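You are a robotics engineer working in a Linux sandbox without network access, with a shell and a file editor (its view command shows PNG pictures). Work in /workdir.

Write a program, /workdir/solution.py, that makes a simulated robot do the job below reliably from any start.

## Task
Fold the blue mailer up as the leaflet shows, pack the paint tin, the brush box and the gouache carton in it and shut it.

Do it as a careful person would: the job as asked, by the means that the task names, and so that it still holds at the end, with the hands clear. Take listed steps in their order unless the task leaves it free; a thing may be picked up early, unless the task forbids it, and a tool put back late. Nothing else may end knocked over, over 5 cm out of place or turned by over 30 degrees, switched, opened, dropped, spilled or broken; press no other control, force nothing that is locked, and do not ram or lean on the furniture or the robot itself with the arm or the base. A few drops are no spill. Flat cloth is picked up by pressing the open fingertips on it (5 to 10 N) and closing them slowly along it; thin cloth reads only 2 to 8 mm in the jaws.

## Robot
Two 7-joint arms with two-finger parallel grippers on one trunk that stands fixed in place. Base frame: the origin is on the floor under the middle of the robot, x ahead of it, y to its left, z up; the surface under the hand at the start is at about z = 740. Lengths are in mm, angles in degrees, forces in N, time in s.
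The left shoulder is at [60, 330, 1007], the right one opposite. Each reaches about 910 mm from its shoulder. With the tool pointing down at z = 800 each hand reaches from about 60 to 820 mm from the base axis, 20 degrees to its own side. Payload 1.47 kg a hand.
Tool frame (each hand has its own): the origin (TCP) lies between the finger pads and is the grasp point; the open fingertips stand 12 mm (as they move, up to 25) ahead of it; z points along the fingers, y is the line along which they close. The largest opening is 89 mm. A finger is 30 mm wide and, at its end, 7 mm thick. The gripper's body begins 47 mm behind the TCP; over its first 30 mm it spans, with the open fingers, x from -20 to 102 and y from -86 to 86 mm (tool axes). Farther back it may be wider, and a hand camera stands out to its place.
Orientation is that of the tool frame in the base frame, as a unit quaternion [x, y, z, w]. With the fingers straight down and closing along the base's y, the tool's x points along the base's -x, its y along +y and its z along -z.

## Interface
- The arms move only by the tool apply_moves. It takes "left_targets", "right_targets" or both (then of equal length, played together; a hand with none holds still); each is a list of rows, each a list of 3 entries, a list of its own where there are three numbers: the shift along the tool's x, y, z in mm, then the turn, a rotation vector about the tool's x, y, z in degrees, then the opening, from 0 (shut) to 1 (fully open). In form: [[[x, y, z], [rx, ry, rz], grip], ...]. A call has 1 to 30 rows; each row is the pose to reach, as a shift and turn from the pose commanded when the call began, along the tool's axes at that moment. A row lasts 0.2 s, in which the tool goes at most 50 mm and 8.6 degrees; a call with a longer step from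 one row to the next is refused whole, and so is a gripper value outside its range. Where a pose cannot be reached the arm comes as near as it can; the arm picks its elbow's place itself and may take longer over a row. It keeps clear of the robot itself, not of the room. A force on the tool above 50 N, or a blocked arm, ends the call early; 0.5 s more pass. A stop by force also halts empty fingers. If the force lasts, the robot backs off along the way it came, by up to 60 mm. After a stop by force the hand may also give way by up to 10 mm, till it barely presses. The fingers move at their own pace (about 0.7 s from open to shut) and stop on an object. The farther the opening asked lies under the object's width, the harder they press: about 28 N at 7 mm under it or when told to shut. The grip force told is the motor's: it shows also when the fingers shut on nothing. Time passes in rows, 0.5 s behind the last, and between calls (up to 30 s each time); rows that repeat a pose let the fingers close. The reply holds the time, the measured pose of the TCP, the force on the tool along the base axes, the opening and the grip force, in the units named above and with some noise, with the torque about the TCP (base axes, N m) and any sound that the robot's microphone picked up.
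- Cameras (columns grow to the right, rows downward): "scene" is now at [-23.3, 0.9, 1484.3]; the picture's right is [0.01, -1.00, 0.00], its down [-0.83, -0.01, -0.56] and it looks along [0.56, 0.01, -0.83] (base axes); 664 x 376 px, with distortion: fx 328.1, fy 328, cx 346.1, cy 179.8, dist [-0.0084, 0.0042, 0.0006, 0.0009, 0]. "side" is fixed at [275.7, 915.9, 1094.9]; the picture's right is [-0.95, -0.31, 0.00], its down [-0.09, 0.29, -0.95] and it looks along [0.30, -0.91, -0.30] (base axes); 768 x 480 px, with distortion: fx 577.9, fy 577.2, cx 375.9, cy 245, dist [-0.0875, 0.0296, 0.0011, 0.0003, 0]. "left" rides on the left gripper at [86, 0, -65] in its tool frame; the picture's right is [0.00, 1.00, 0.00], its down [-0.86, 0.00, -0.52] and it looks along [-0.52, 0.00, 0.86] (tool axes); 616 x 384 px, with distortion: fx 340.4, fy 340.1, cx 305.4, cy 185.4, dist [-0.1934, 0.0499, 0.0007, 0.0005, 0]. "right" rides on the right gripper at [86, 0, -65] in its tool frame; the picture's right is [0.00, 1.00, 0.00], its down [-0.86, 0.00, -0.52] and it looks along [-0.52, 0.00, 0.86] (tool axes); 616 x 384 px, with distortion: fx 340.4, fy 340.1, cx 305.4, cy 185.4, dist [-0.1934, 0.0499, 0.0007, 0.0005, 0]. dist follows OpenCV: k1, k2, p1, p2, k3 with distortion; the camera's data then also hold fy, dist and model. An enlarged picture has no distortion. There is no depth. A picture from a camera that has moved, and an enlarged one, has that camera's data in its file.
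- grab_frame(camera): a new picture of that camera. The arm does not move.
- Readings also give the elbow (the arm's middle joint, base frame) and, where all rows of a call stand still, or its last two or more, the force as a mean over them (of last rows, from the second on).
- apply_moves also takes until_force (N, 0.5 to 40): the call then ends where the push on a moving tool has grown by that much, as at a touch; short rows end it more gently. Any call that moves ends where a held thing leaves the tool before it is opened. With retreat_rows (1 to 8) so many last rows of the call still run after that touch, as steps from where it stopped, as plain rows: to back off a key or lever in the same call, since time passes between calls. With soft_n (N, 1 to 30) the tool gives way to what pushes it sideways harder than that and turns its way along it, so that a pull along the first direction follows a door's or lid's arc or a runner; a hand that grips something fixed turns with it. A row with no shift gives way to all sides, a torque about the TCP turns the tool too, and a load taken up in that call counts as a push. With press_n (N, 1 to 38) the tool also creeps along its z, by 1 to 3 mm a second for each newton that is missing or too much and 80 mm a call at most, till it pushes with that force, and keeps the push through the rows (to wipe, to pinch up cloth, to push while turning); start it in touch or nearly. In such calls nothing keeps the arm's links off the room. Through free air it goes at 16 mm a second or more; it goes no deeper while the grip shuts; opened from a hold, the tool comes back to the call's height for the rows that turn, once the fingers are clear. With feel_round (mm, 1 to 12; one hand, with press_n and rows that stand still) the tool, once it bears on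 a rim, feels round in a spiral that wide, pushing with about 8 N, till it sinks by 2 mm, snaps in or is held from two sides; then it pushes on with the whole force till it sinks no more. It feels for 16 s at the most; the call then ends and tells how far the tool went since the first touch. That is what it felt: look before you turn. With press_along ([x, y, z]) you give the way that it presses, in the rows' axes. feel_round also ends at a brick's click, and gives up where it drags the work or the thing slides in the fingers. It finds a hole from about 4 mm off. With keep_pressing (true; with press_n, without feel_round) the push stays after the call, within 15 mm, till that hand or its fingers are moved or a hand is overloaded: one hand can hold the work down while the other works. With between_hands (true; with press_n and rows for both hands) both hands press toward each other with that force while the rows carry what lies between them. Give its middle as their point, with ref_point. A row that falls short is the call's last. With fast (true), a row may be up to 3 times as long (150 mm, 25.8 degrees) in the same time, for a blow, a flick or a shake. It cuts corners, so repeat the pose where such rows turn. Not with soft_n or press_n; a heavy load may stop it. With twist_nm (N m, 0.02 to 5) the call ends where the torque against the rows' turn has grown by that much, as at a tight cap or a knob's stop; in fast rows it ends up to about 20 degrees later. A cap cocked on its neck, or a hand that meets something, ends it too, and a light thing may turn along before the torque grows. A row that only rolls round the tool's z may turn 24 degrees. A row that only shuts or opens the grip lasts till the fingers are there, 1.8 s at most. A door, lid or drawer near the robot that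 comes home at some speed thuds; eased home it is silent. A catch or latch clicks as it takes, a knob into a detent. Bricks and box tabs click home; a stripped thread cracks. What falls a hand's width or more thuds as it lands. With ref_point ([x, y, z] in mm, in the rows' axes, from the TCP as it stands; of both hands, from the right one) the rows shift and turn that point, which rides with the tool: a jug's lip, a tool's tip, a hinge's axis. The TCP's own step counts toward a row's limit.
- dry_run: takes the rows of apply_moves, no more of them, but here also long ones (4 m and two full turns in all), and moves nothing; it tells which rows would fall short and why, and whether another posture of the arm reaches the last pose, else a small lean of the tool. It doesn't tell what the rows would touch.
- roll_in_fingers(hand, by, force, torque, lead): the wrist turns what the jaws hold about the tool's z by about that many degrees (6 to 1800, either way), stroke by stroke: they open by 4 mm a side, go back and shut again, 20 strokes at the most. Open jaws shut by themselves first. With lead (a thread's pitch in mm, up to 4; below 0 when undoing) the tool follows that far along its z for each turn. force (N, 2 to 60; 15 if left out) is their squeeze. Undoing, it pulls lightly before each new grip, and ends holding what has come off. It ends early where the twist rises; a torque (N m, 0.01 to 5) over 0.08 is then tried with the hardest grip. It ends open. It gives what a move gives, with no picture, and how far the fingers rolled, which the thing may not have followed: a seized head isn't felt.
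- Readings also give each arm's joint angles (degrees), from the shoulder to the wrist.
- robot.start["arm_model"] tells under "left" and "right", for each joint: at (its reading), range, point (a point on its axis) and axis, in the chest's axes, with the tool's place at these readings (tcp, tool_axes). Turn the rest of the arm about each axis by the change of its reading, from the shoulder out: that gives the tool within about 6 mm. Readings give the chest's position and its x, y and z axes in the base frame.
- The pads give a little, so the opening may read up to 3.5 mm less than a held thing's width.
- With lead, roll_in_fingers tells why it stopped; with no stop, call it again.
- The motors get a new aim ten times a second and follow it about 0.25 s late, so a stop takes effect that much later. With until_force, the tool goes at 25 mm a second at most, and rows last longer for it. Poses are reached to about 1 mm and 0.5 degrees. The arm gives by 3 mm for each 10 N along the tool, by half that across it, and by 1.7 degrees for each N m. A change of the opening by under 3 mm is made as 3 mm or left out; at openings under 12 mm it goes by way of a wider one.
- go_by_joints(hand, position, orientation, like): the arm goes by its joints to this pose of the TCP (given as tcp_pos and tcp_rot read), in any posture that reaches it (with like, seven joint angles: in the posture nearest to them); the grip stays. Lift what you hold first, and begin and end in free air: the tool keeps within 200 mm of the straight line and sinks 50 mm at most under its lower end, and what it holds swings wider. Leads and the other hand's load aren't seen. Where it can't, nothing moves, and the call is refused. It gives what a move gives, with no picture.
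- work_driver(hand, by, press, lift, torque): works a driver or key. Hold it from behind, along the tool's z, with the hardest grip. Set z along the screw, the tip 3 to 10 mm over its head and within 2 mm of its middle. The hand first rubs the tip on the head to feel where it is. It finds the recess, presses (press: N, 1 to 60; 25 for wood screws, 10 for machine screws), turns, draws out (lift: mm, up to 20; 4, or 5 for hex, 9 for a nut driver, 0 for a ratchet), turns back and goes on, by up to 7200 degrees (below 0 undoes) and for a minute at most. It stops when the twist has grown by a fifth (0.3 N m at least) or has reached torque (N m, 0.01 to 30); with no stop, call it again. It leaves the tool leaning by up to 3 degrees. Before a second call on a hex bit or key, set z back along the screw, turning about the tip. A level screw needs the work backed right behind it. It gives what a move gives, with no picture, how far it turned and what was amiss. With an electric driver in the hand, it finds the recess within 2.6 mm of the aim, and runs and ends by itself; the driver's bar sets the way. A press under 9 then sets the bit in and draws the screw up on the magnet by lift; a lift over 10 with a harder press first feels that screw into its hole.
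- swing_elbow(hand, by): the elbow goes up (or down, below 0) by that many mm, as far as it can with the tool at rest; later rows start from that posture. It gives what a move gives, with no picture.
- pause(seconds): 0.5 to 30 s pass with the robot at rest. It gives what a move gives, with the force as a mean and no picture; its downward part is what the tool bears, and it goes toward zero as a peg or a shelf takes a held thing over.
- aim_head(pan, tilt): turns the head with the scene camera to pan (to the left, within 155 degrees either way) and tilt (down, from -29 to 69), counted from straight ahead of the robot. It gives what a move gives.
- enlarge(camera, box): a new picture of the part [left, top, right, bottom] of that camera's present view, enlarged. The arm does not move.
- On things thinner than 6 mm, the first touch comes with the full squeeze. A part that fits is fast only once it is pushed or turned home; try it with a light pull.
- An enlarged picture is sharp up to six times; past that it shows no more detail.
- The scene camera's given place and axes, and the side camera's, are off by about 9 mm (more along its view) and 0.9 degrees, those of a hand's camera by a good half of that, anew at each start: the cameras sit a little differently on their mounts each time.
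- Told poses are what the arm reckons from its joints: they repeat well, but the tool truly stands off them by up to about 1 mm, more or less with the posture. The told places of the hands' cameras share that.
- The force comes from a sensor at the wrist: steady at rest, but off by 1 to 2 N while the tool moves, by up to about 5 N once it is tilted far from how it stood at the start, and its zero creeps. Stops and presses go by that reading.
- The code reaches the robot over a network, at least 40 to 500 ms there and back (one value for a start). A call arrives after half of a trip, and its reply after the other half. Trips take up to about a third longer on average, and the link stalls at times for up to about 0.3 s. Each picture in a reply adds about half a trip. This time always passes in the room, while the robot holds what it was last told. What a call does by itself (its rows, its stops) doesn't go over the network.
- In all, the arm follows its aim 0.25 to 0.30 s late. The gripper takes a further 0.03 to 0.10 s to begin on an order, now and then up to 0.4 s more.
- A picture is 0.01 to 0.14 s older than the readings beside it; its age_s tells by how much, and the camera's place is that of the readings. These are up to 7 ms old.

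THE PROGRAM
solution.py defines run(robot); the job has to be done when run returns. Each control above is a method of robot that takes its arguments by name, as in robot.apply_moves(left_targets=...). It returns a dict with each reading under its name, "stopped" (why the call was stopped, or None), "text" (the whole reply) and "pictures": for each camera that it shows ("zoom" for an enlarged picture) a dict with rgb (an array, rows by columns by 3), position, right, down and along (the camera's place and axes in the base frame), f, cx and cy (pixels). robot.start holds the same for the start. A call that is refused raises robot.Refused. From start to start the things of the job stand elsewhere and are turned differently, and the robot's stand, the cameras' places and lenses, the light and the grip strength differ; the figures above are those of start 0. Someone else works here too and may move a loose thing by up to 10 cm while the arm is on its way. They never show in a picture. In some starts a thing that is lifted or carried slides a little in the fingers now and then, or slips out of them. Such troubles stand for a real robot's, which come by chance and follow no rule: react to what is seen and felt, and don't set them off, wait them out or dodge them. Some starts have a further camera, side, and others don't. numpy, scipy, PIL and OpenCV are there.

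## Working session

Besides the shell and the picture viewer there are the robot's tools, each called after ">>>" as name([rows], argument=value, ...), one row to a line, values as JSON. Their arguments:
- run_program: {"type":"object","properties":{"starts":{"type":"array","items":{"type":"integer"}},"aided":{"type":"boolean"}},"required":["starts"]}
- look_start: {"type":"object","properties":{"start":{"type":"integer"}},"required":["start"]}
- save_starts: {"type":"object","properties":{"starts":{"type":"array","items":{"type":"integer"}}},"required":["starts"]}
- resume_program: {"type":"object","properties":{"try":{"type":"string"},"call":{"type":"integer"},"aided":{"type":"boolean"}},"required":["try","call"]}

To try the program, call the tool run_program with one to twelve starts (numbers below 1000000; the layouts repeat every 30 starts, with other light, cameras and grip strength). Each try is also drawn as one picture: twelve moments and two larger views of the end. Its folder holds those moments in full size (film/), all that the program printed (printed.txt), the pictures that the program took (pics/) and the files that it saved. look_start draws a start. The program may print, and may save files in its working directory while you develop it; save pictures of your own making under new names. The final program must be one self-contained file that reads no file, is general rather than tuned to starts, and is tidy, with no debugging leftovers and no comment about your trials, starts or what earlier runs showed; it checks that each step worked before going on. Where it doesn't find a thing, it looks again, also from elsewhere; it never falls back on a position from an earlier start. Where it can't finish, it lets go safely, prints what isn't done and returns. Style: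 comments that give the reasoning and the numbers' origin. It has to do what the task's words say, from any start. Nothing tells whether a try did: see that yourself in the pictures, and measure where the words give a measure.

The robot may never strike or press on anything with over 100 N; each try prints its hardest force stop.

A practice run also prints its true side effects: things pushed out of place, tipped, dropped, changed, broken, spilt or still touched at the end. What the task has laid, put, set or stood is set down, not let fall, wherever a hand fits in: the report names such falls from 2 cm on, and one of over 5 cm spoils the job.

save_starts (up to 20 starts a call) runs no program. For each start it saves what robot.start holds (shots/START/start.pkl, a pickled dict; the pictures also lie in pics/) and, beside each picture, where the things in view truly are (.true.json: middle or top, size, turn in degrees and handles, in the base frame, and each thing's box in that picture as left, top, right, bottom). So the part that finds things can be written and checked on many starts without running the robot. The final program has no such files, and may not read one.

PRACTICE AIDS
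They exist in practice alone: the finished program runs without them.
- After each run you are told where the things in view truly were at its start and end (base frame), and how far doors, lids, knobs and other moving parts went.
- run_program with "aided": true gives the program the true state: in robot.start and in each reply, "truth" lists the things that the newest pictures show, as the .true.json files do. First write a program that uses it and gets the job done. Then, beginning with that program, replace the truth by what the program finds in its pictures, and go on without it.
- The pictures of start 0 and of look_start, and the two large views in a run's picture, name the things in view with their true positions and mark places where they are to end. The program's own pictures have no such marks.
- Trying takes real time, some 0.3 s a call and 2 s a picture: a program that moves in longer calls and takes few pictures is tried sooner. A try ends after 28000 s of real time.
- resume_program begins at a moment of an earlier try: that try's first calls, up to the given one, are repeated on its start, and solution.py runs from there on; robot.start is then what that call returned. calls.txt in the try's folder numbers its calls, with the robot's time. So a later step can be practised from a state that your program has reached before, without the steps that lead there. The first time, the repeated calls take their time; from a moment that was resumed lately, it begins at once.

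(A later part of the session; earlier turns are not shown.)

```bash
cd /workdir; cat src/1_rig*
```

```text
"""Fold a die-cut mailer, pack three goods in it and shut it, with two arms.

The mailer weighs under a newton and its creases are far stiffer than its grip on the table, so
one hand always holds it while the other folds.  Folded card springs back: a crease keeps about
0.63 of (fold - 8 degrees) after some seconds, so every panel is folded well past its place.

A jointed model of the mailer is fitted to the pictures before and after each step.  The fit says
where to go and whether the step worked; a step that did not is tried again.

Lengths are in mm, angles in degrees, forces in N.
"""
import itertools
import math
import re
from collections import namedtuple
from functools import partial

import cv2
import numpy as np
from scipy.spatial.transform import Rotation
from scipy.stats import theilslopes


class Trouble(Exception):
    """A step did not go as meant; the hands let go and it may be tried again."""


class Refusal(Trouble):
    """The robot refused a call, and nothing has moved."""


# ---------------------------------------------------------------------------------- geometry

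TABLE = 740.0
UP = np.array([0.0, 0.0, 1.0])
DOWN = -UP
LEFT, RIGHT = -1, 1                  # a side is also the sign of the mailer's u on that side
HAND = {LEFT: "left", RIGHT: "right"}

FULL = 88.8                          # the largest opening, as it reads
TIP = 24.0                           # shut fingertips stand this far ahead of the TCP
PAD = 6.3                            # a fingertip's thickness
PAD_HALF = 15.0                      # and half its width

# A pose of a hand: the TCP, the tool's axes as columns, the opening.  None leaves a part as it is.
Pose = namedtuple("Pose", "p R gap")
STAY = Pose(None, None, None)


def sin(angle):
    return math.sin(math.radians(angle))


def cos(angle):
    return math.cos(math.radians(angle))


def vec(*parts):
    return np.array(parts, float)


def unit(v):
    return np.asarray(v, float) / np.linalg.norm(v)


def turned(axis, angle):
    return Rotation.from_rotvec(unit(axis) * math.radians(angle)).as_matrix()


def turn_of(R):
    """The rotation vector of R, in degrees."""
    return np.degrees(Rotation.from_matrix(R).as_rotvec())


def first(items):
    return items[0]


def wrap(angle, period=360):
    return (angle + period / 2) % period - period / 2


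def tip_ahead(gap):
    """How far the fingertips stand ahead of the TCP: they swing on links 55 mm long."""
    return math.sqrt(55 ** 2 - (gap / 2 - 8.9) ** 2) - 30


def jaws(gap):
    return Pose(None, None, gap)


def wait(seconds):
    return [STAY] * round(seconds / 0.2)


def shifted(pose, by):
    return pose._replace(p=pose.p + by)


def drawn_back(pose, by):
    return shifted(pose, -by * pose.R[:, 2])


def steps_between(a, b, step, turn):
    """How many rows it takes from pose a to pose b."""
    swing = np.linalg.norm(turn_of(a.R.T @ b.R))
    return max(1, math.ceil(max(np.linalg.norm(b.p - a.p) / step, swing / turn) - 1e-6))


def between(a, b, count):
    """Poses on the straight way from a (left out) to b, all with b's opening."""
    swing = Rotation.from_matrix(a.R.T @ b.R).as_rotvec()
    return [Pose(a.p + (b.p - a.p) * t, a.R @ Rotation.from_rotvec(swing * t).as_matrix(), b.gap)
            for t in np.arange(1, count + 1) / count]


class Place:
    """A frame on the table.  For the mailer, u runs to its right, v to its back and w up."""

    def __init__(self, x, y, yaw):
        self.x, self.y, self.yaw = float(x), float(y), float(yaw)
        self.origin = vec(x, y, TABLE)
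        self.R = turned(UP, yaw)

    def world(self, points):
        return self.origin + np.asarray(points, float) @ self.R.T

    def local(self, points):
        return (np.asarray(points, float) - self.origin) @ self.R

    def pose(self, at, z, x, gap=None, spot=(0, 0, TIP)):
        """The hand with its z and x axes along these, and the given spot of the tool at a point."""
        z = unit(z)
        x = unit(x - z * (z @ x))
        R = self.R @ np.column_stack([x, np.cross(z, x), z])
        return Pose(self.world(at) - R @ spot, R, gap)

    def apart(self, other):
        """The distance and the turn to another place."""
        return vec(math.hypot(other.x - self.x, other.y - self.y), abs(wrap(other.yaw - self.yaw)))


BASE = Place(0, 0, 0)


# -------------------------------------------------------------------------------------- arms

Plan = namedtuple("Plan", "score postures")

WRIST_LEVER = 200.0      # weighs a radian of turn against mm of shift in the inverse kinematics


class Arm:
    """One arm's kinematics, to choose postures and to foresee where the links will be."""

    def __init__(self, model, chest, chest_axes):
        axes = np.array(chest_axes, float)
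        self.at = np.array(model["at"], float)
        self.low, self.high = np.array(model["range"], float).T
        self.points = chest + np.array(model["point"]) @ axes
        self.axes = np.array([unit(a) for a in model["axis"]]) @ axes
        self.tcp = chest + np.array(model["tcp"]) @ axes
        self.tool = (np.array(model["tool_axes"]) @ axes).T
        # A wall runs along the table's right end.  Till that is seen, the arm's y stays above
        # this bound, which is about where its own shoulder ends.
        self.bound = -445.0

    def forward(self, q):
        """The TCP, the tool's axes, and a point on and the direction of each joint's axis."""
        turns = Rotation.from_rotvec(self.axes * np.radians(q - self.at)[:, None]).as_matrix()
        R, t = np.eye(3), np.zeros(3)
        points, axes = np.empty((7, 3)), np.empty((7, 3))
        for i, turn in enumerate(turns):
            points[i], axes[i] = R @ self.points[i] + t, R @ self.axes[i]
            t = t + R @ (self.points[i] - turn @ self.points[i])
            R = R @ turn
        return R @ self.tcp + t, R @ self.tool, points, axes

    def reach(self, pose, q, fresh=False):
        """The posture for a pose by least joint motion from q, as the robot does it in rows.

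        A fresh search keeps q's swing of the elbow (joint 3) and stays within the joints' ranges.
        """
        for _ in range(50 if fresh else 15):
            p, R, points, axes = self.forward(q)
            error = np.r_[pose.p - p, WRIST_LEVER * np.radians(turn_of(pose.R @ R.T))]
            if np.linalg.norm(error) < 0.5:
                return q
            J = np.vstack([np.cross(axes, p - points).T, WRIST_LEVER * axes.T])
            if fresh:
                J[:, 2] = 0
            step = np.degrees(J.T @ np.linalg.solve(J @ J.T + 30 * np.eye(6), error))
            q = q + step * min(1, 25 / np.abs(step).max())
            if fresh:
                q = np.clip(np.r_[q[:6], wrap(q[6])], self.low, self.high)
        return None

    def follow(self, q, way):
        """The postures along a way that begins at posture q, or None if it is out of reach."""
        postures = [q]
        for a, b in zip(way, way[1:]):
            for pose in between(a, b, steps_between(a, b, 50, 15)):
                postures.append(self.reach(pose, postures[-1]))
                if postures[-1] is None:
                    return None
        return np.array(postures)

    def rate(self, postures, other=None, gap=0):
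        """The room left in the joints, in degrees (20 at best), less a price for odd postures and
        for coming near the wall or the other arm's balls."""
        room = min(np.minimum(postures - self.low, self.high - postures).min(),
                   postures[:, 3].min() - 25)              # a straight elbow has no reach left
        room = min(room, 8 + room / 3, 20)
        bodies = [self.balls(q, gap) for q in postures]
        apart = 99 if other is None else min(clearance(balls, other) for balls in bodies[::-2])
        swing = np.abs(postures[:, 2]).max()
        return (room - max(0, swing - 15) / 7 - max(0, 15 - apart) / 1.5 - 2 * max(0, 3 - apart)
                - max(0, 5 - min(map(self.wall_room, bodies))))

    def wall_room(self, balls):
        return (balls[:, 1] - balls[:, 3]).min() - self.bound

    def plan(self, way, other=None):
        """The best postures for a way; the score is below zero if there are no good ones."""
        toward = way[0].p - self.points[0]
        heading = math.degrees(math.atan2(toward[1], toward[0])) * self.axes[0][2]
        best, gap = Plan(-99, None), max(pose.gap or 0 for pose in way)
        for swing in (0, 25, -25, 50, -50):
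            found = []
            for roll in (0, 90, -90):
                q = self.reach(way[0], vec(heading, 10, swing, 100, roll, 70, 0), fresh=True)
                if q is None or any(np.abs(q - known).max() < 10 for known in found):
                    continue
                found.append(q)
                postures = self.follow(q, way)
                if postures is not None:
                    best = max(best, Plan(self.rate(postures, other, gap), postures), key=first)
            if best.score > 15 - abs(swing) / 10:
                break
        return best

    def balls(self, q, gap):
        """Balls (x, y, z, radius) that cover the arm and hand; the sizes are off its pictures."""
        p, R, at, axes = self.forward(q)
        bend = at[4] - axes[4] * 342.5 * np.sign(axes[4] @ (at[4] - at[3]))
        links = ((at[0], at[2], 62), (at[3] - 40 * axes[3], at[3] + 40 * axes[3], 62),
                 (at[3], bend, 58), (bend, at[4], 52),
                 (at[4] - 40 * axes[5], at[4] + 40 * axes[5], 52), (at[6] - 110 * R[:, 2], at[6], 46))
        balls = [(*point, radius) for a, b, radius in links
                 for point in np.linspace(a, b, round(np.linalg.norm(b - a) / 40) + 1)]
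        hand = [(0, 0, -120, 42), (-36, 0, -100, 28), (86, 0, -65, 25), (55, 0, -85, 22)]
        for s in (-1, 1):
            hand += [(0, 18 * s, -80, 38), (0, (36 + 0.36 * gap) * s, -48, 22),
                     (0, (gap / 2 + 8) * s, -18, 20), (0, (gap / 2 + 2) * s, tip_ahead(gap) - 14, 17)]
        return np.array(balls + [(*(p + R @ ball[:3]), ball[3]) for ball in hand])


def clearance(balls, others):
    """The least gap between two sets of balls."""
    distance = np.linalg.norm(balls[:, None, :3] - others[None, :, :3], axis=2)
    return (distance - balls[:, None, 3] - others[None, :, 3]).min()


# Where the hands wait: high up, beside the work and out of the head camera's view of it.
PARK = {LEFT: BASE.pose((390, 500, 260), DOWN, vec(1, -1, 0)),
        RIGHT: BASE.pose((400, -320, 280), DOWN, vec(1, 1, 0))}


class Rig:
    """The robot's controls in terms of poses in the base frame."""

    def __init__(self, robot):
        self.robot = robot
        self.now = start = robot.start
        self.arms = {side: Arm(start["arm_model"][hand], np.array(start["chest position"]),
                               start["chest axes"]) for side, hand in HAND.items()}
        self.told = {side: self.measured(side) for side in HAND}
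        self.holds = {}                        # side: the opening under which the thing is lost
        self.clicks = 0
        self.things = list                     # gives a set of balls for each thing to keep off

    def call(self, control, **arguments):
        try:
            reply = getattr(self.robot, control)(**arguments)
        except self.robot.Refused as refusal:
            raise Refusal(f"{control} was refused: {refusal}") from None
        self.now = {**self.now, **reply}       # a reply with only a picture has no readings
        self.clicks += sum(line.count("click") for line in reply["text"].splitlines()
                           if line.startswith("heard"))
        return reply

    def read(self, side, name):
        return np.array(self.now[f"{HAND[side]}_{name}"], float)

    def opening(self, side):
        return float(self.read(side, "opening"))

    def measured(self, side):
        R = Rotation.from_quat(self.read(side, "tcp_rot")).as_matrix()
        return Pose(self.read(side, "tcp_pos"), R, min(self.opening(side), FULL))

    def spot(self, side, spot=(0, 0, TIP)):
        pose = self.measured(side)
        return pose.p + pose.R @ spot

    def balls(self, side):
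        return self.arms[side].balls(self.read(side, "joint angles"), self.opening(side))

    def move(self, ways, step=40, turn=8, **options):
        """Play a way (a list of poses) for one hand or both; the n-th poses are reached together.

        step and turn are the mm and degrees per row.  Returns whether until_force ended it.
        """
        rows = {side: [self.told[side]] for side in ways}
        for i in range(max(map(len, ways.values()))):
            goals = {}
            for side, way in ways.items():
                goal = way[i] if i < len(way) else STAY
                goals[side] = Pose(*(old if new is None else new
                                     for old, new in zip(rows[side][-1], goal)))
            count = max(steps_between(rows[side][-1], goals[side], step, turn) for side in ways)
            for side in ways:
                rows[side] += between(rows[side][-1], goals[side], count)
        for begin in range(1, len(rows[side]), 30):
            stop = self.play({side: rows[side][begin:begin + 30] for side in ways}, options)
            if "as much as was asked" in stop:
                return True
            if "left the tool" in stop:
                # A panel that springs off the fingers is reported like this too.  Nothing that
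                # was held is lost (play has seen to that), so go on from the same row.
                row = begin + int(re.search(r"row (\d+)", stop).group(1)) - 1
                return self.move({side: rows[side][row:] or [STAY] for side in ways},
                                 step, turn, **options)
            if stop:
                raise Trouble(stop)
        return False

    def play(self, batch, options):
        """One call of apply_moves; returns why it stopped, or an empty text."""
        targets = {}
        for side, poses in batch.items():
            p, R, _ = self.told[side]
            targets[HAND[side] + "_targets"] = [
                [(R.T @ (pose.p - p)).tolist(), turn_of(R.T @ pose.R).tolist(), pose.gap / FULL]
                for pose in poses]
        reply = self.call("apply_moves", **targets, **options)
        stop = reply["stopped"] or ""
        short = "hand out of reach" in reply["text"]
        for side, poses in batch.items():
            self.told[side] = poses[-1]
            if stop or short:
                self.told[side] = self.measured(side)._replace(gap=poses[-1].gap)
        if short:
            raise Trouble("a pose was out of reach")
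        for side, least in list(self.holds.items()):
            if self.opening(side) < least:
                del self.holds[side]
                raise Trouble(f"the {HAND[side]} hand lost what it held")
        return stop

    def go(self, side, *way, **options):
        return self.move({side: way}, **options)

    def grip(self, side, what, width, gap=0):
        """Close on a thing of that width; a row of its own lasts till the fingers press."""
        self.go(side, jaws(gap))
        if not width - 1.6 - width / 10 < self.opening(side) < width + 3:
            raise Trouble(f"the {HAND[side]} hand did not get {what} "
                          f"(it reads {self.opening(side):.1f} mm)")
        self.holds[side] = max(width - 3.5, 1.2)

    def release(self, side, gap):
        self.holds.pop(side, None)
        self.go(side, jaws(gap))

    def touch(self, side, pose, force=2):
        """Feel toward a pose that lies beyond a surface."""
        if not self.go(side, pose, step=1.5, until_force=force):
            raise Trouble(f"the {HAND[side]} hand felt nothing where it should")

    def exert(self, forces):
        """Shift hands that point down and touch something, till their sensors read these forces.

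        An arm gives by 0.3 mm a newton along the fingers, and by about 1 mm across them.  When
        stretched it gives more, and 35 mm off its aim it counts as blocked: so it gets 27 at most.
        """
        for _ in range(6):
            ways = {}
            for side, force in forces.items():
                missing, told = force - self.read(side, "force"), self.told[side]
                at = self.measured(side).p
                lead = told.p - at - np.clip(missing * (0.6, 0.6, 0.3), -6, 6)
                aim = at + lead * min(1, 27 / np.linalg.norm(lead))
                if np.linalg.norm(missing) > 3 and np.linalg.norm(aim - told.p) > 0.7:
                    ways[side] = [told._replace(p=aim), STAY, STAY]
            if not ways:
                return
            self.move(ways, step=3)

    def pause(self, seconds):
        self.call("pause", seconds=seconds)

    def plan(self, side, way, other=None):
        return self.arms[side].plan(way, self.balls(-side) if other is None else other)

    def fly(self, side, *way, other=None):
        """Go by joints to the first pose of a way, in the posture that suits all of the way."""
        plan = self.plan(side, way, other)
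        if plan.score < -15:
            raise Trouble(f"the {HAND[side]} arm cannot reach there")
        for route in self.routes(side, plan.postures[0], way[0]):
            for leg, (q, pose) in enumerate(route):
                try:
                    self.call("go_by_joints", hand=HAND[side], position=pose.p.tolist(),
                              orientation=Rotation.from_matrix(pose.R).as_quat().tolist(), like=q.tolist())
                except Refusal:
                    if leg:                      # the other routes do not begin here
                        raise
                    break
                self.told[side] = pose._replace(gap=self.told[side].gap)
                if self.now["stopped"]:
                    self.told[side] = self.measured(side)._replace(gap=self.told[side].gap)
                    raise Trouble(self.now["stopped"])
            else:
                return
        raise Trouble(f"the {HAND[side]} arm found no way")

    def routes(self, side, goal, pose):
        """The clearest ways by joints to a posture, the short ones first.

        Joints move in step, so the hand swings wide; where that would brush something, the way
        leads over a higher pose above its start or end, or over the parking place, or the joints
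        that roll and those that bend take turns.
        """
        arm, gap = self.arms[side], self.opening(side)
        here = self.read(side, "joint angles")
        obstacles = [balls for balls in self.things() + [self.balls(-side)] if len(balls)]

        def room(q):
            balls = arm.balls(q, gap)
            over_table = (balls[:, 2] - balls[:, 3]).min() - TABLE - 25      # goods are 25 high
            return [over_table, 20 + 3 * arm.wall_room(balls)] + [clearance(balls, thing) for thing in obstacles]

        def above(q, low):
            high = shifted(low, UP * max(TABLE + 300 - low.p[2], 0))
            postures = arm.follow(q, [low, high])
            if postures is None or arm.rate(postures) < -10 or high.p[2] < low.p[2] + 30:
                return []
            return [(postures[-1], high)]

        def halfway(moved):
            q = np.where(moved, goal, here)
            return [(q, Pose(*arm.forward(q)[:2], None))]

        rise, fall = above(here, self.measured(side)), above(goal, pose)
        rolls = np.arange(7) % 2 == 0
        park = [(arm.plan([PARK[side]]).postures[0], PARK[side])]
        wanted = np.minimum(np.minimum(room(here), room(goal)), 20) - 3
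        rated = []
        for via in ([], rise, fall, rise + fall, halfway(rolls), halfway(~rolls), park, rise + park + fall):
            route = via + [(goal, pose)]
            corners = [here] + [q for q, _ in route]
            spare = min((room(q) - wanted).min() for a, b in zip(corners, corners[1:])
                        for q in np.linspace(a, b, int(np.abs(b - a).max() / 6) + 3))
            rated.append((min(spare, 0), route))
        rated.sort(key=first, reverse=True)
        return [route for spare, route in rated if spare > rated[0][0] - 8]

    def parked(self, side):
        return np.linalg.norm(self.told[side].p - PARK[side].p) < 5

    def park(self, side):
        if not self.parked(side):
            self.fly(side, PARK[side])
```

```bash
cd /workdir; cat src/5_fold*
```

```text
# ------------------------------------------------------------------------------ folding the tray

def survey(job):
    """Find the flat mailer, and what else is on the table."""
    rig, eyes = job.rig, job.eyes
    wide = [eyes.grab("scene")]                  # each picture shows what an arm hides in another
    rig.call("aim_head", pan=3, tilt=54)
    for side in (RIGHT, LEFT):
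        rig.park(side)
    wide.append(eyes.grab("scene"))
    box, contrast = search(Mailer(500, 150, -90), wide[-1], (250, 750), (-200, 550), range(-180, 180, 10))
    if contrast < 0.4:
        raise Trouble("the mailer is not to be seen")
    job.box = fit(box, wide[-1:], PLACE_SPREAD, VERY_FAR).body
    job.room = Room(wide, job.box)
    rig.things = lambda: [job.box.balls(), job.room.balls]
    wide.append(job.true_up(LEFT, ((95, 15, 60), (10, 0, 0), (-85, -5, -60)), dict(x=30, y=30, yaw=5), VERY_FAR))
    for view in wide:
        view.remount(eyes.mounts["scene"])
    job.room = Room(wide, job.box)
    rig.arms[RIGHT].bound = min(rig.arms[RIGHT].bound, job.room.right_end + 45)


def bearing(place, u, toward, lean, facing, w):
    """Shut fingers on the base.  They lean out of the other hand's way, and bear on the long edge
    of the lower fingertip."""
    out = vec(sin(toward), cos(toward), 0)
    return place.pose((u, 35, w), -out * sin(lean) + DOWN * cos(lean), facing * np.cross(UP, out), 0,
                      (0, PAD * facing, TIP))


def pushing(place, u, facing, v, w, lean=0):
    """Shut fingers that push toward the back; the point is the tip of the leading one."""
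    return place.pose((u, v, w), vec(0, sin(lean), -cos(lean)), vec(facing, 0, 0), 0, (0, -PAD * facing, TIP))


def on_edge(push, angle, overlap=0):
    """On the front wall's edge, and reaching down past it by so much.  The hand leans more and
    more, which in the end clears the wall's top."""
    lean = np.interp(angle, (6, 15, 40, 90), (0, 8, 14, 25))
    slant = min(lean, 90 - angle)                # of the finger, or of the wall once that is steeper
    return push(-HALF_V - WALL * cos(angle) - MID * sin(angle) + overlap * sin(slant),
                WALL * sin(angle) - overlap * cos(slant), lean)


def front_way(push):
    return [push(-142, 85), push(-142, 25), push(-138, 0), *(on_edge(push, a, 12) for a in (35, 70, 105)),
            push(-130, 55), push(-135, 105)]


def share_front(job):
    """Which hand is to fold the front wall, and how both hands are to stand.

    Returns the score, that hand's side, the two hands' pose functions, and the balls that the
    folding arm sweeps.
    """
    rig, place, best = job.rig, job.box.place, (-99,)
    for side, u, facing in itertools.product(HAND, (45, -45), (1, -1)):
        push = partial(pushing, place, u, facing)
        fold = rig.plan(side, front_way(push))
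        footing = job.room.lookup(job.room.inside, place.world((u, -145, 0)))      # it starts on the table
        if min(fold.score, footing) > best[0]:
            swept = np.vstack([rig.arms[side].balls(q, 0) for q in fold.postures[2:-1]])
            for toward, lean, camera in ((-90 * side, 8, -side), (-90 * side, 25, -side), (-45 * side, 25, -side),
                                         (0, 15, 1), (0, 15, -1)):
                bear = partial(bearing, place, u, toward, lean, camera)
                score = min(rig.plan(-side, [bear(70), bear(3)], swept).score, fold.score, footing) - lean / 15
                if score > best[0]:
                    best = (score, side, push, bear, swept)
    return best


def push_back(job):
    """Push the flat mailer away from the robot, with one hand against each side flap."""
    rig, place = job.rig, job.box.place
    for by in range(100, 0, -10):
        goal = Place(*place.world((0, by, 0))[:2], place.yaw)
        if goal.x < 570 and job.room_at(goal, job.shape()) > 10:
            break
    else:
        return
    ways = {}
    for side in HAND:
        # The tips stay 2 mm up: dragged over the table, they would dig in.
        corners = ((-77, 70), (-77, 20), (-77, 2), (by - HALF_V, 2), (by - 77, 10), (by - 77, 70))
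        ways[side] = max(([pushing(place, 205 * side, facing, *corner) for corner in corners] for facing in (1, -1)),
                         key=lambda way: rig.plan(side, way).score)
        rig.fly(side, *ways[side])
    rig.move({side: way[1:2] for side, way in ways.items()})
    job.confirm(place)
    rig.move({side: [way[2], STAY, way[3], STAY, *way[4:]] for side, way in ways.items()}, step=7)
    job.box = job.box.at(goal)
    for side in HAND:
        rig.park(side)
    job.look()


def fold_front(job):
    """One hand bears on the base.  The other pushes its shut fingertips against the front wall's
    edge and lifts that by friction; then it goes under the edge and sweeps the wall over."""
    rig = job.rig
    if job.look({"front": 20})["front"] > 42:
        return
    rig.move({side: [jaws(0)] for side in HAND})
    share = share_front(job)
    if share[0] < 7:                             # too near a shoulder, or the table's edge
        push_back(job)
        share = share_front(job)
    if share[0] < -10:
        raise Trouble("the mailer lies out of reach")
    _, folder, push, bear, swept = share
    holder, place = -folder, job.box.place

    way = front_way(push)
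    rig.fly(folder, *way)
    rig.go(folder, way[1])
    rig.fly(holder, bear(70), bear(3), other=swept)
    rig.go(holder, bear(25))
    job.confirm(place)
    rig.move({holder: [bear(10), STAY, STAY], folder: [push(-138, 7)]})
    unloaded = {side: rig.read(side, "force") for side in HAND}
    rig.touch(holder, bear(-12))
    rig.touch(folder, push(-138, -15))
    table = place.local(rig.spot(folder))[2]
    holding = {holder: unloaded[holder] + place.R @ (0, 8, 29)}
    rig.exert(holding)
    # The edge takes 3.5 N to lift, and friction is 0.45: so it is pushed with twice the 8 N that it
    # needs.  The holder pulls against half of that, and the table takes the rest.
    rig.go(folder, push(-136, table - 1), push(-124, table - 1), STAY, STAY, step=2.5)
    rig.exert({**holding, folder: unloaded[folder] + place.R @ (0, -18, 3)})
    lead = vec(*(rig.told[folder].p - on_edge(push, 0).p)[:2], table + 3)       # keeps that push
    rig.go(folder, *(shifted(on_edge(push, a), lead) for a in range(5, 41, 5)), *wait(1), step=2.5)
    # The edge now stays some 20 mm up, so the fingers can get under it.
    rig.go(folder, push(-142, 35, 12), push(-142, 10, 10), push(-134, 9, 10), step=10)
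    rig.go(folder, *(on_edge(push, a, 12) for a in range(20, 106, 5)), *wait(3), step=6)
    job.expect({"front": job.front_at_rest})
    rig.go(folder, way[-2], step=15, turn=5)
    rig.go(holder, bear(30), bear(70))
    rig.park(holder)
    rig.go(folder, way[-1])
    rig.park(folder)
    if job.look({"front": 20})["front"] < 42:
        raise Trouble(f"the front wall stands at {job.box['front']:.0f} degrees only")


def lid_axes(slope):
    """Along the lid away from its crease, and out of its inner face."""
    return vec(0, cos(slope), sin(slope)), vec(0, -sin(slope), cos(slope))


def on_lid(s, slope, back=90):
    """The point of the lid's middle line that is s from its crease."""
    return vec(0, HALF_V + WALL * cos(back), MID + WALL * sin(back)) + s * lid_axes(slope)[0]


def on_wing(place, side, at, slope, fold, r, slant, facing, gap=None):
    """Fingers astride a wing, their tips r out from its crease abreast of a point of the lid.

    The hand slants toward the lid's far edge, and its camera faces that edge or (-1) the near one.
    """
    along, inward = lid_axes(slope)
    out = vec(side * cos(fold), 0, 0) + inward * sin(fold)
    return place.pose(at + (side * WING_U, 0, 0) + r * out, -out * cos(slant) - along * sin(slant),
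                      facing * along, gap)


def steering(place, back, slope=None, fold=None, gap=None):
    """The left hand on the lid's wing.  The lid soon stands up, and stays above the back wall.

    The grip is near the lid's crease: twice as far out, the torque would prise the jaws open.
    """
    slope = np.interp(back, (0, 40, 110, 158), (0, 85, 90, 105)) if slope is None else slope
    fold = np.interp(back, (15, 45), (40, 0)) if fold is None else fold
    return on_wing(place, LEFT, on_lid(42, slope, back), slope, fold, 19, 15, 1, gap)


BACK_STATION = Station(Place(450, 245, -66), RIGHT, [(-240, 130), (-240, 260)], lambda place: [
    (LEFT, [shifted(steering(place, 0), place.R @ (-90, 0, 80)), *(steering(place, a) for a in (0, 40, 110, 158))])])


def fold_back(job):
    """The back wall has no free edge, so it is steered by the lid's left wing.

    To stay upright it has to be folded to 158 degrees.
    """
    rig = job.rig
    job.hold(BACK_STATION)
    flat, half, nearly, upright = ({"back": back, "lid": lid, "left back ear": ears, "right back ear": ears}
                                   for back, lid, ears in ((0, 0, 0), (42, 28, 0), (80, -4, -5), (86, -14, -26)))
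    hold, box = job.held, job.look({"back": 10, "lid": 10, "left wing": 15}, (flat, half, nearly, upright))
    if box["back"] > 78:
        return
    place = box.place
    pinch = partial(steering, place)

    def scoop(gap, by=(0, 0, 0)):
        # The lower finger's pad stays where the wing is to come to lie, 40 degrees up.
        return shifted(pinch(0, gap=gap), place.R @ (by + max(gap / 2 - MID, 0) * vec(sin(40), 0, cos(40))))

    rising = [pinch(back) for back in np.linspace(min(box["back"] + 5, 110), 110, 22)]
    over = [pinch(back) for back in np.linspace(116, 158, 8)]
    if box["back"] < 20:
        # The holder lifts the whole sheet, and lays its wing down on the lower finger.
        rig.fly(LEFT, scoop(40, (-90, 0, 80)), scoop(40), *rising[::3], over[-1])
        rig.move({RIGHT: [hold.pose(job.front_at_rest + 3, lift=60)], LEFT: [scoop(40, (-90, 0, -2))]})
        rig.go(LEFT, scoop(40, (-25, 0, -2)), step=15)
        rig.move({RIGHT: [hold.pose(95, 45)], LEFT: [scoop(40)]}, step=10)
        rig.go(LEFT, scoop(27), scoop(18), STAY, scoop(0)._replace(gap=None))
    else:
        start = pinch(box["back"], box.slope, box["left wing"], 45)
        rig.fly(LEFT, drawn_back(start, 90), start, *rising[::3], over[-1])
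        rig.move({RIGHT: [hold.pose(95, 45)], LEFT: [drawn_back(start, 60), start, STAY]}, step=20)
    rig.grip(LEFT, "the lid's wing", CARD)
    job.expect({"back": 60, "lid": 0})
    rig.go(LEFT, *rising, STAY, turn=6)
    rig.go(RIGHT, hold.pose(57, 45))                # out of the way of the lid
    rig.go(LEFT, *over, STAY, STAY, turn=6)
    # The arm gives under the crease's force: make up for it, but stay under 28 N.
    crease = over[-1].R.T @ (place.world(on_lid(0, 0, 158) + (-WING_U, 0, 0)) - over[-1].p)
    for _ in range(2):
        rig.pause(4)
        short = place.local(rig.spot(LEFT, crease))[2] - on_lid(0, 0, 158)[2]
        more = min(short, 0.8 * (28 - rig.read(LEFT, "force")[2]))
        if more > 1:
            rig.go(LEFT, shifted(rig.told[LEFT], more * DOWN), STAY, step=4)
    rig.pause(4)
    # On the way back the wing is bent the other way, which takes out the set that it got.
    rig.go(LEFT, pinch(135, 100, 0), pinch(120, 95, 0), pinch(105, 85, 0), pinch(90, 76, -25), *wait(1.2),
           pinch(90, 78, 0), STAY)
    rig.go(RIGHT, hold.pose())
    rig.release(LEFT, 50)
    rig.go(LEFT, drawn_back(rig.told[LEFT], 110))
    if job.look({"back": 5, "lid": 6, "left wing": 8}, (half, nearly, upright))["back"] < 78:
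        raise Trouble(f"the back wall stands at {job.box['back']:.0f} degrees only")


def leaning(place, side, u, v, w, lean, gap=0):
    """A hand that leans outward, with its jaws across a side wall and its camera to the front.

    The point, with u counted toward that side, is the tip of the inner finger's back.
    """
    return place.pose((side * u, v, w), vec(-side * sin(lean), 0, -cos(lean)), vec(0, -1, 0), gap,
                      (0, side * (gap / 2 + PAD), tip_ahead(gap)))


def ear_way(place, side, wall):
    """In behind an ear, round its upright crease to 125 degrees, and out again."""
    end, behind = (1, -54) if wall == "back" else (-1, -26)      # folding the back wall bent its ears back
    return [leaning(place, side, EAR_U + out, end * (HALF_V + MID - inward), w, 46) for out, inward, w in (
        (100, behind, 90), (100, behind, 50), (70, behind, 17), (36, behind, 17),
        (40, -10, 17), (35, 17, 17), (19, 33, 17), (1, 40, 17), (-15, 44, 17), (-32, 44, 17),
        (20, 40, 17), (100, 40, 60))]


def side_way(place, side):
    """Under a side flap, up with it, and over with its inner wall: three lists of poses."""
    def finger(u, w, lean=50, gap=0):
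        return leaning(place, side, u, -15, w, lean, gap)

    under = [finger(275, 90), finger(275, 60), finger(270, 12), finger(232, 12)]
    up = [finger(HALF_U + 128 * cos(a) + MID * sin(a), MID + 128 * sin(a)) for a in range(10, 91, 10)]
    # On the way over, the hand rights itself and opens, so that it comes down astride the wall.
    over = [finger(100 - 48 * sin(a), 75 + 48 * cos(a), 50 * (1 - a / 90), min(a, 75)) for a in range(0, 91, 15)]
    return under, up, over + [finger(55, 55, 0, 75), finger(55, 32, 0, 75)]


def pressing(place, side, w, lean=20, gap=None):
    """Astride a side wall.  Leaning back by 20 degrees, the hand has the edge of its palm on the
    wall's top when the fingertips are at w = 14."""
    return place.pose((99 * side, -35, w), vec(0, -sin(lean), -cos(lean)), vec(0, -1, 0), gap)


def side_station(side, wish):
    return Station(wish, -side, [(358 * side, -60), (358 * side, 30), (260 * side, 140)], lambda place: [
        (side, sum(side_way(place, side), [])[::3] + [pressing(place, side, 10)]),
        *((side, ear_way(place, side, wall)[::3]) for wall in ("back", "front"))])


SIDE_STATIONS = {LEFT: side_station(LEFT, Place(430, 230, -112)), RIGHT: side_station(RIGHT, Place(475, 300, -112))}


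def ears_of(side):
    return {f"{HAND[side]} {wall} ear": wall for wall in ("back", "front")}


def ears_out(box, side):
    return {ear: wall for ear, wall in ears_of(side).items() if box[ear] < 55}


def fold_ears(job, side):
    """Folded to 135 degrees, an ear stays at about 80."""
    rig = job.rig
    job.hold(SIDE_STATIONS[side])
    rig.go(side, jaws(0))
    for ear, wall in ears_out(job.box, side).items():
        way = ear_way(job.box.place, side, wall)
        rig.fly(side, *way)
        rig.go(side, *way[1:4], STAY)
        rig.go(side, *way[4:-2], step=10)
        rig.pause(6)
        rig.go(side, *way[-2:])
        job.expect({ear: 80})
    rig.park(side)
    if ears_out(job.look(dict.fromkeys(ears_of(side), 35)), side):
        raise Trouble("an ear still stands out")


def roll_side(job, side):
    """Raise the outer wall and roll the inner one down over the ears; the hand ends astride both."""
    rig = job.rig
    level, place = job.held.pose(), job.box.place
    under, up, over = side_way(place, side)
    rig.go(side, jaws(0))
    rig.fly(side, *under, *up[::4], *over[::2], pressing(place, side, 10))
    # The holder rolls the tray by 5 degrees about its far side, to let the finger under the flap.
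    roll, pivot = turned(place.R[:, 1], -5 * side), place.world((-side * HALF_U, 0, 0))
    rig.move({side: under[1:3], -side: [Pose(pivot + roll @ (level.p - pivot), roll @ level.R, None)]})
    rig.go(side, under[3], step=20)
    rig.go(-side, level)
    rig.go(side, *up, STAY, step=15)
    rig.go(side, *over[:-2], STAY, step=12)
    rig.go(side, over[-2], STAY, over[-1], STAY, step=8)


def recapture_side(job, side):
    """Right a wall that has sprung open again with the outer finger, and then bring the inner
    finger down on its inner wall."""
    place, angle = job.box.place, job.box[f"{HAND[side]} outer wall"]

    def righting(a, r=52, lean=50):
        gap = min(75, 50 / cos(lean) - PAD)
        return leaning(place, side, HALF_U + r * cos(a) + MID * sin(a) - (gap + PAD) * cos(lean), -15,
                       MID + r * sin(a) + (gap + PAD) * sin(lean), lean, gap)

    way = ([righting(angle - 12, 150)] + [righting(a) for a in np.linspace(angle - 15, 87, 6)]
           + [righting(87, lean=lean) for lean in (40, 30, 20, 10, 0)] + side_way(place, side)[2][-1:])
    job.rig.go(side, jaws(way[0].gap))
    job.rig.fly(side, *way[::2], pressing(place, side, 10))
    job.rig.go(side, *way[:-1], STAY, way[-1], STAY, step=8)


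def lock_side(job, side):
    """Fold a side wall double and push its tabs home in the base's slots."""
    rig = job.rig
    job.hold(SIDE_STATIONS[side])
    panels = [f"{HAND[side]} {name}" for name in ("outer wall", "wall top", "inner wall")]
    flat, raised, curled, upright = (dict(zip(panels, folds))
                                     for folds in ((0, 0, 0), (50, 0, 0), (51, 45, 67), (90, 87, 93)))
    box = job.look({**dict.fromkeys(panels, 8), **dict.fromkeys(ears_of(side), 20)}, (flat, raised, curled, upright))
    if box[panels[0]] < 20 and ears_out(box, side):
        fold_ears(job, side)
    press, clicks = partial(pressing, box.place, side), rig.clicks
    if box[panels[0]] > 80:                      # then its tabs have caught already, if only just
        clicks -= 2
        rig.go(side, jaws(30))
        rig.fly(side, press(120, 0), press(14))
        rig.go(side, press(25, 0), step=20)
    else:
        (recapture_side if box[panels[2]] > 35 else roll_side)(job, side)
    rig.go(side, jaws(30), STAY, jaws(18), STAY)
    for squeeze in (8, 6, 9):
        # Squeezed to its 9.5 mm, the double wall has its tabs over the slots.  They go in under
        # 18 N on its top, and the fingers' friction takes up about as much again.
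        rig.go(side, press(18), STAY, step=6, turn=5)
        rig.go(side, jaws(3), *wait(1))
        if rig.opening(side) < 6.5:
            raise Trouble("the side wall is not between the fingers")
        rig.go(side, jaws(squeeze), *wait(0.6))
        for w in range(12, -24, -4):
            rig.go(side, press(w), STAY, step=2)
            if rig.clicks >= clicks + 2 or rig.read(side, "force")[2] > 38:
                break
        rig.go(side, press(15), STAY, step=5)
        rig.go(side, jaws(16))
        if rig.clicks >= clicks + 2:
            job.locked.add(side)
            job.expect({"back": 88})
            rig.go(side, press(-14), step=1.5, until_force=32)      # the click comes before the top is level
            break
    rig.go(side, press(20), jaws(27), press(25, 0), step=10, turn=5)
    rig.go(side, *(shifted(press(25, 0), box.place.R @ by) for by in ((0, 0, 60), (50 * side, -20, 110))))
    rig.park(side)
    if job.look({name: 5 for name in panels}, (curled, upright))[panels[0]] < 80:
        job.locked.discard(side)
    if side not in job.locked:
        raise Trouble("the tabs did not click home")
```

```bash
cd /workdir; cat src/4_job*; cat src/2_bodies*
```

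```text
# --------------------------------------------------------------------- keeping track of the work

PLACE_SPREAD = dict(x=15, y=15, yaw=6)

# Where the mailer is to lie for a piece of work: the place that suits the arms best, the side of
# the hand that holds it, the points (u, v) that the work comes low over, and a function that
# gives the work's ways at a place, each with the side of its hand.
Station = namedtuple("Station", "wish holder low ways")


class Hold(namedtuple("Hold", "side place facing", defaults=[LEFT])):
    """A hand on the front wall, near its own end of it; facing is its camera's side."""

    def pose(self, angle=90, r=46, gap=None, lift=0):
        """With the wall folded by that angle, and the fingertips r from its crease."""
        out = vec(0, -cos(angle), sin(angle))
        return self.place.pose(vec(68 * self.side, -HALF_V, MID + lift) + r * out, -out,
                               vec(self.facing, 0, 0), gap)

    def approach(self, angle):
        near = self.pose(angle, 95, 60)
        return [shifted(near, 40 * UP), near, self.pose(angle, 43, 60)]


class Job:
    """What is known of the mailer and the room, and which hand holds the mailer."""

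    def __init__(self, robot):
        self.rig = Rig(robot)
        self.eyes = Eyes(self.rig)
        self.box = self.room = self.held = None
        self.locked = set()              # the sides whose walls are locked
        self.places = {}                 # the place chosen for each station
        self.dropped = False             # whether the good in hand slipped out of the fingers

    @property
    def front_at_rest(self):
        """The head camera sees the front wall edge on, so its angle is better known than seen."""
        return 90 if self.locked else 58

    @property
    def fast(self):
        """The creases that the locked side walls hold square."""
        return {name: 90 for side in self.locked for name in Mailer.CREASES
                if name == "front" or name.startswith(HAND[side]) and "wing" not in name}

    def spread(self, box):
        """What may change between two looks: the place, and folded creases, which creep."""
        return {**PLACE_SPREAD, **{name: 4 for name in Mailer.CREASES if box[name] and name not in self.fast}}

    def expect(self, folds):
        self.box = self.box.but(folds)

    def match(self, box, folds, states):
        """Fit the mailer to a new picture.  It is in one of these states (sets of folds); the
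        folds given, each with its spread, are in doubt and are sought widely.

        Returns the fit's merit and the fit.
        """
        view = self.eyes.close_up(np.vstack([box.but(state).outline() for state in states]))
        view.ignore(self.room.lookup(self.room.blue, view.on_table()))
        guess = max((scan(box.but(state), view, folds) for state in states), key=partial(cover, view=view))
        # A far search can latch on to a panel's cut edge, and a near one can fall short.
        fits = [fit(guess, [view], {**self.spread(guess), **folds}, reaches) for reaches in (NEAR, FAR)]
        return max(((cover(found.body, view) * (1 + found.support / 5), found) for found in fits), key=first)

    def look(self, folds=None, states=({},)):
        """Bring the model up to date, and return it."""
        folds, box = folds or {}, self.box.but(self.fast)
        best = self.match(box, folds, states)
        if best[1].support < 0.7:        # it has been moved, or a panel has been bent
            wide, moved = self.eyes.grab("scene"), box
            for reach, turn in ((200, 60), (40, 10)):
                moved, _ = search(moved, wide, moved["x"] + vec(-reach, reach), moved["y"] + vec(-reach, reach),
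                                  moved["yaw"] + np.linspace(-turn, turn, 13))
            best = max(best, self.match(moved, folds, states), key=first)
        if best[1].support < 0.7:
            loose = {name: 12 for name in Mailer.CREASES if name not in self.fast}
            best = max(best, self.match(box.at(best[1].body.place), {**loose, **folds}, states), key=first)
        if best[1].support < 0.62:
            raise Trouble("the mailer does not look as it should")
        self.box = best[1].body
        return self.box

    def true_up(self, side, looks, spread, reaches):
        """Use the mailer, a large target of known size, to find how the head's camera and one
        hand's sit on their mounts.  Returns a wide view with that arm out of its parking place.

        A camera's offset shows when its hand turns, and its skew when the hand shifts or leans.
        """
        rig, eyes = self.rig, self.eyes
        views = [eyes.close_up(self.box.outline())]
        for azimuth, lean, aside in looks:
            for distance in (380, 330, 280):
                pose = viewpoint(self.box.place.world((0, 40, 0)) + (0, aside, 0), azimuth, lean, distance)
                if rig.plan(side, [pose]).score > 0:
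                    rig.fly(side, pose)
                    rig.pause(0.5)
                    views.append(eyes.grab(HAND[side]))
                    break
        wide = eyes.grab("scene")
        rig.park(side)
        mounts = {view.camera: eyes.mounts[view.camera] for view in views}
        found = fit(self.box, views, spread, reaches, mounts)
        if found.support < 0.75 or max(found.doubt["x"], found.doubt["y"]) > 2:
            raise Trouble("the cameras disagree about the mailer")
        eyes.mounts.update(mounts)
        self.box = found.body
        return wide

    def confirm(self, place, slack=5):
        """A last look before a contact, since someone may have moved the mailer meanwhile.

        The arms hide much of it by then, so it is enough that half of the rest is where it was.
        """
        _, found = self.match(self.box, {}, ({},))
        if found.support < 0.55 or (found.body.place.apart(place) > (slack, slack / 2)).any():
            raise Trouble("the mailer has been moved")
        self.box = found.body

    def room_at(self, place, shape):
        """How far points (u, v, w) of the mailer keep from other things and from the robot's
        stand, and its base from the table's edge."""
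        points = place.world(shape)
        base = place.world([(u, v, 0) for u in (-HALF_U, HALF_U) for v in (-HALF_V, HALF_V)])
        return min(self.room.lookup(self.room.free, points).min(), points[:, 0].min() - 175,
                   self.room.lookup(self.room.inside, base).min() + 15)

    def shape(self):
        return self.box.place.local(self.box.outline())

    def choose_place(self, station):
        """The place nearest to the wished one with room round it and in the arms' joints."""
        wish, holder, low, ways = station
        shape, arms = np.vstack([self.shape(), at_height(low, 0)]), self.rig.arms
        places = [Place(wish.x + dx, wish.y + dy, wish.yaw + turn) for dx in range(-120, 121, 15)
                  for dy in range(-90, 121, 30) for turn in (-14, -7, 0, 7, 14)]
        costs = [place.apart(wish) @ vec(1, 5) + 15 * max(0, 25 - self.room_at(place, shape)) for place in places]
        best = (np.inf, wish)
        for i in np.argsort(costs)[:25]:
            if costs[i] < best[0]:
                hold = Hold(holder, places[i])
                holding = arms[holder].plan(hold.approach(68) + [hold.pose()])
                if holding.postures is None:
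                    continue
                balls = arms[holder].balls(holding.postures[-1], 0)
                scores = [holding.score] + [arms[side].plan(way, None if side == holder else balls).score
                                            for side, way in ways(places[i])]
                best = min(best, (costs[i] + 15 * max(0, 8 - min(scores)), places[i]), key=first)
        return best[1]

    def path(self, goal):
        """Places on the way to a goal, bent aside so that the mailer brushes nothing."""
        here, shape = self.box.place, self.shape()
        start = vec(here.x, here.y, here.yaw)
        change = vec(goal.x - here.x, goal.y - here.y, wrap(goal.yaw - here.yaw))

        def places(bend):
            return [Place(*(start + change * t + 4 * t * (1 - t) * vec(*bend)))
                    for t in np.linspace(0, 1, 13)]

        def cost(bend):
            tight = [max(0, 20 - self.room_at(place, shape)) for place in places(bend)]
            return np.linalg.norm(bend) + 10 * sum(tight)

        return places(min(itertools.product((0, -30, -60, -90), (0, -40, 40, 80), (0, -15, 15)), key=cost))

    def carrying(self, hold):
        """The way of a hand that slides the mailer to its place, with the front a little raised."""
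        angle = min(self.front_at_rest + 20, 90)
        return [hold._replace(place=place).pose(angle, 49) for place in self.path(hold.place)] + [hold.pose()]

    def taking(self, hold):
        """The way of a hand to the front wall, and on with it."""
        here = hold._replace(place=self.box.place)
        return here.approach(min(self.front_at_rest + 13, 90)) + self.carrying(hold)

    def hold(self, station):
        """Have the mailer at a station, held by its upright front wall."""
        if station.wish not in self.places:
            self.places[station.wish] = self.choose_place(station)
        rig, hold = self.rig, Hold(station.holder, self.places[station.wish])
        if self.held and self.held.side != hold.side:
            # The mailer changes hands where the new one is to hold it, if the old one gets there.
            side, bring = self.held.side, self.held._replace(place=hold.place)
            postures = rig.arms[side].follow(rig.read(side, "joint angles"), self.carrying(bring))
            if postures is not None and rig.arms[side].rate(postures) > 0:
                self.carry(bring)
            self.leave_wall()
        if self.held:
            if self.held != hold:
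                self.carry(hold)
            return
        self.look()
        if rig.plan(hold.side, self.taking(hold)).score < 0:       # then the other hand brings it
            self.take_wall(max((Hold(-hold.side, hold.place, facing) for facing in HAND),
                               key=lambda other: rig.plan(other.side, self.taking(other)).score))
            self.leave_wall()
            self.look()
        self.take_wall(hold)

    def settle(self, station):
        """Look at the mailer, and bring it back to its station if it has been moved off it."""
        shift, turn = self.look().place.apart(self.places[station.wish])
        if shift > 20 or turn > 4:
            self.hold(station)
            self.leave_wall()
            self.look()

    def take_wall(self, hold):
        rig, side, place = self.rig, hold.side, self.box.place
        way = self.taking(hold)
        rig.park(-side)
        rig.fly(side, *way)
        rig.go(side, way[1])
        self.confirm(place)
        rig.go(side, way[2], STAY, step=20)
        rig.grip(side, "the front wall", CARD)
        self.carry(hold)

    def carry(self, hold):
        self.rig.park(-hold.side)
        way = self.carrying(hold)
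        self.held = None
        self.rig.go(hold.side, *way, step=25, turn=6)
        self.held = hold
        self.box = self.box.at(hold.place).but({"front": 90})
        self.confirm(hold.place, 12)             # it may have shifted a little in the fingers

    def leave_wall(self):
        """Ease the wall back to where it rests, so that it does not flick the mailer, and let go."""
        hold, self.held = self.held, None
        above, near, on = hold.approach(min(self.front_at_rest + 13, 90))
        self.rig.go(hold.side, on._replace(gap=None), turn=6)
        self.rig.release(hold.side, 60)
        self.rig.go(hold.side, near, above)
        self.expect({"front": self.front_at_rest})
        self.rig.park(hold.side)

    def let_go(self):
        """After trouble: open the hands, draw them back along their fingers, and park them."""
        rig = self.rig

        def withdraw(side):
            if self.held and self.held.side == side:
                self.leave_wall()
            elif rig.spot(side)[2] < TABLE + 220 and not rig.parked(side):
                empty = rig.opening(side) < 1.2
                rig.release(side, 0 if empty else min(rig.opening(side) + 25, FULL))
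                rig.go(side, drawn_back(rig.told[side], 70), step=20)

        def rise(side):
            if rig.spot(side)[2] < TABLE + 220 and not rig.parked(side):
                rig.go(side, shifted(rig.told[side], 40 * UP), step=20)

        holder = self.held.side if self.held else LEFT
        for side, action in (*itertools.product((-holder, holder), (withdraw, rise)),
                             (-holder, rig.park), (holder, rig.park)):
            try:
                action(side)
            except Trouble as trouble:
                print(f"While letting go: {trouble}")
        self.held = None


# -------------------------------------------------------------------- the mailer and the goods
# All sizes were measured on rectified pictures of the flat die-cut and of the goods.

CARD = 3.0
MID = CARD / 2           # the creases lie in the middle of the card
HALF_U, HALF_V = 102.5, 61.5     # from the middle of the base to its creases
WALL = 68.5              # the height of the front and back walls
EAR_U = 99.3             # the ears' creases
LID = 117.0              # the lid's depth
WING_U = 91.7            # the creases of the lid's wings
RIM = 72.5               # the top of a locked side wall


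def die_cut():
    """name: (parent, a point of its crease, the way out from the crease, its flat outline)."""
    def whole(half):
        return half + [(-u, v) for u, v in half[::-1]]

    cut = {
        "base": (None, None, None, whole([(102.5, -61.5), (102.5, 61.5)])),
        "front": ("base", (0, -HALF_V), (0, -1),
                  whole([(0.1, -119), (8, -122.3), (11, -130), (100, -130), (100, -61.5)])),
        "back": ("base", (0, HALF_V), (0, 1), whole([(100, 61.5), (100, 130)])),
        "lid": ("back", (0, HALF_V + WALL), (0, 1), whole([(92.3, 130), (92.3, 247)])),
        "flap": ("lid", (0, HALF_V + WALL + LID), (0, 1),
                 whole([(86.5, 247), (86.5, 291), (81.5, 303.5), (69, 309)]))}
    ear = [(99.3, 64.3), (153, 64.8), (156.2, 68), (156.2, 112.7), (131.7, 125.6), (99.3, 127.7)]
    wing = [(91.7, 132), (99.5, 133), (109.5, 137), (123.5, 147), (133.5, 158), (150.5, 183),
            (150.5, 220.4), (91.7, 241)]
    for side, hand in HAND.items():
        for name, parent, u, outline in (
                ("front ear", "front", EAR_U, [(u, -v) for u, v in ear]),
                ("back ear", "back", EAR_U, ear),
                ("wing", "lid", WING_U, wing),
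                ("outer wall", "base", HALF_U, [(102.5, -62.3), (172, -62.3), (172, 62.3), (102.5, 62.3)]),
                ("wall top", f"{hand} outer wall", 172, [(172, -58.8), (178.7, -58.5), (178.7, 58.5), (172, 58.8)]),
                ("inner wall", f"{hand} wall top", 178.7, [(178.7, -58.5), (244.5, -55), (244.5, 55), (178.7, 58.5)])):
            cut[f"{hand} {name}"] = (parent, (side * u, 0), (side, 0), [(side * u, v) for u, v in outline])
    return cut


def ring(corners, spacing):
    """Points round an outline, anticlockwise and at most that far apart."""
    corners = np.array(corners, float)
    if cv2.contourArea(corners.astype(np.float32), oriented=True) < 0:
        corners = corners[::-1]
    return np.vstack([np.linspace(a, b, math.ceil(np.linalg.norm(b - a) / spacing), endpoint=False)
                      for a, b in zip(corners, np.roll(corners, -1, axis=0))])


def at_height(points, w):
    return np.column_stack([points, np.full(len(points), w)])


class Body:
    """Something to be found in pictures: a colour, and faces that depend on named values."""

    def __init__(self, **values):
        self.values = values

    def __getitem__(self, name):
        return self.values[name]

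    def but(self, changes):
        """A copy with some values changed."""
        copy = object.__new__(type(self))
        copy.__dict__ = {**self.__dict__, "values": {**self.values, **changes}}
        return copy

    @property
    def place(self):
        return Place(self["x"], self["y"], self["yaw"])

    def at(self, place):
        return self.but(dict(x=place.x, y=place.y, yaw=place.yaw))


class Mailer(Body):
    """Stiff panels joined by creases.  A panel's value is its fold, toward the inside."""

    colour = "blue"
    CUT = die_cut()
    CREASES = [name for name in CUT if name != "base"]
    RINGS = {name: ring(panel[3], 9) for name, panel in CUT.items()}

    def __init__(self, x, y, yaw):
        super().__init__(x=x, y=y, yaw=yaw, **dict.fromkeys(self.CREASES, 0.0))

    def panels(self):
        """name: (R, t) that carry the flat panel to where it is."""
        place = self.place
        found = {"base": (place.R, place.origin)}
        for name, (parent, point, out, _) in self.CUT.items():
            if parent:
                R, t = found[parent]
                fold, crease = turned(vec(out[1], -out[0], 0), self[name]), vec(*point, MID)
                found[name] = (R @ fold, t + R @ (crease - fold @ crease))
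        return found

    def faces(self, names=CUT):
        """Both faces of each panel, anticlockwise as seen from outside; the cut edges are brown."""
        return [face @ R.T + t for name, (R, t) in self.panels().items() if name in names
                for face in (at_height(self.RINGS[name], CARD), at_height(self.RINGS[name][::-1], 0))]

    def outline(self):
        return np.vstack([face[::2] for face in self.faces()[::2]])

    def balls(self):
        middles = [face.mean(axis=0) for face in self.faces()[::2]]
        return at_height(np.vstack([self.outline(), middles]), 5)

    @property
    def slope(self):
        """The lid's direction: 0 is straight back, 90 upright and 180 shut."""
        return self["back"] + self["lid"]


class Good(Body):
    """A flat block.  z is the height of its middle, and sides tells whether more than its top
    shows its colour.  Rounded edges make it look smaller all round."""

    def __init__(self, name, colour, length, width, height, rounding=0.3):
        super().__init__(x=0.0, y=0.0, yaw=0.0, z=TABLE + height / 2, sides=colour != "white")
        self.name, self.colour = name, colour
        self.length, self.width, self.height = length, width, height
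        self.shape = []
        half = vec(length, width, height) / 2 - rounding
        for axis in (2, 0, 1):
            i, j = (axis + 1) % 3, (axis + 2) % 3
            flat = ring([(-half[i], -half[j]), (half[i], -half[j]), (half[i], half[j]), (-half[i], half[j])], 5)
            for sign in (1, -1):
                self.shape.append(np.roll(at_height(flat[::sign], sign * half[axis]), i, axis=1))

    @property
    def middle(self):
        return vec(self["x"], self["y"], self["z"])

    def faces(self):
        R = turned(UP, self["yaw"])
        return [face @ R.T + self.middle for face in self.shape[:6 if self["sides"] else 1]]
```

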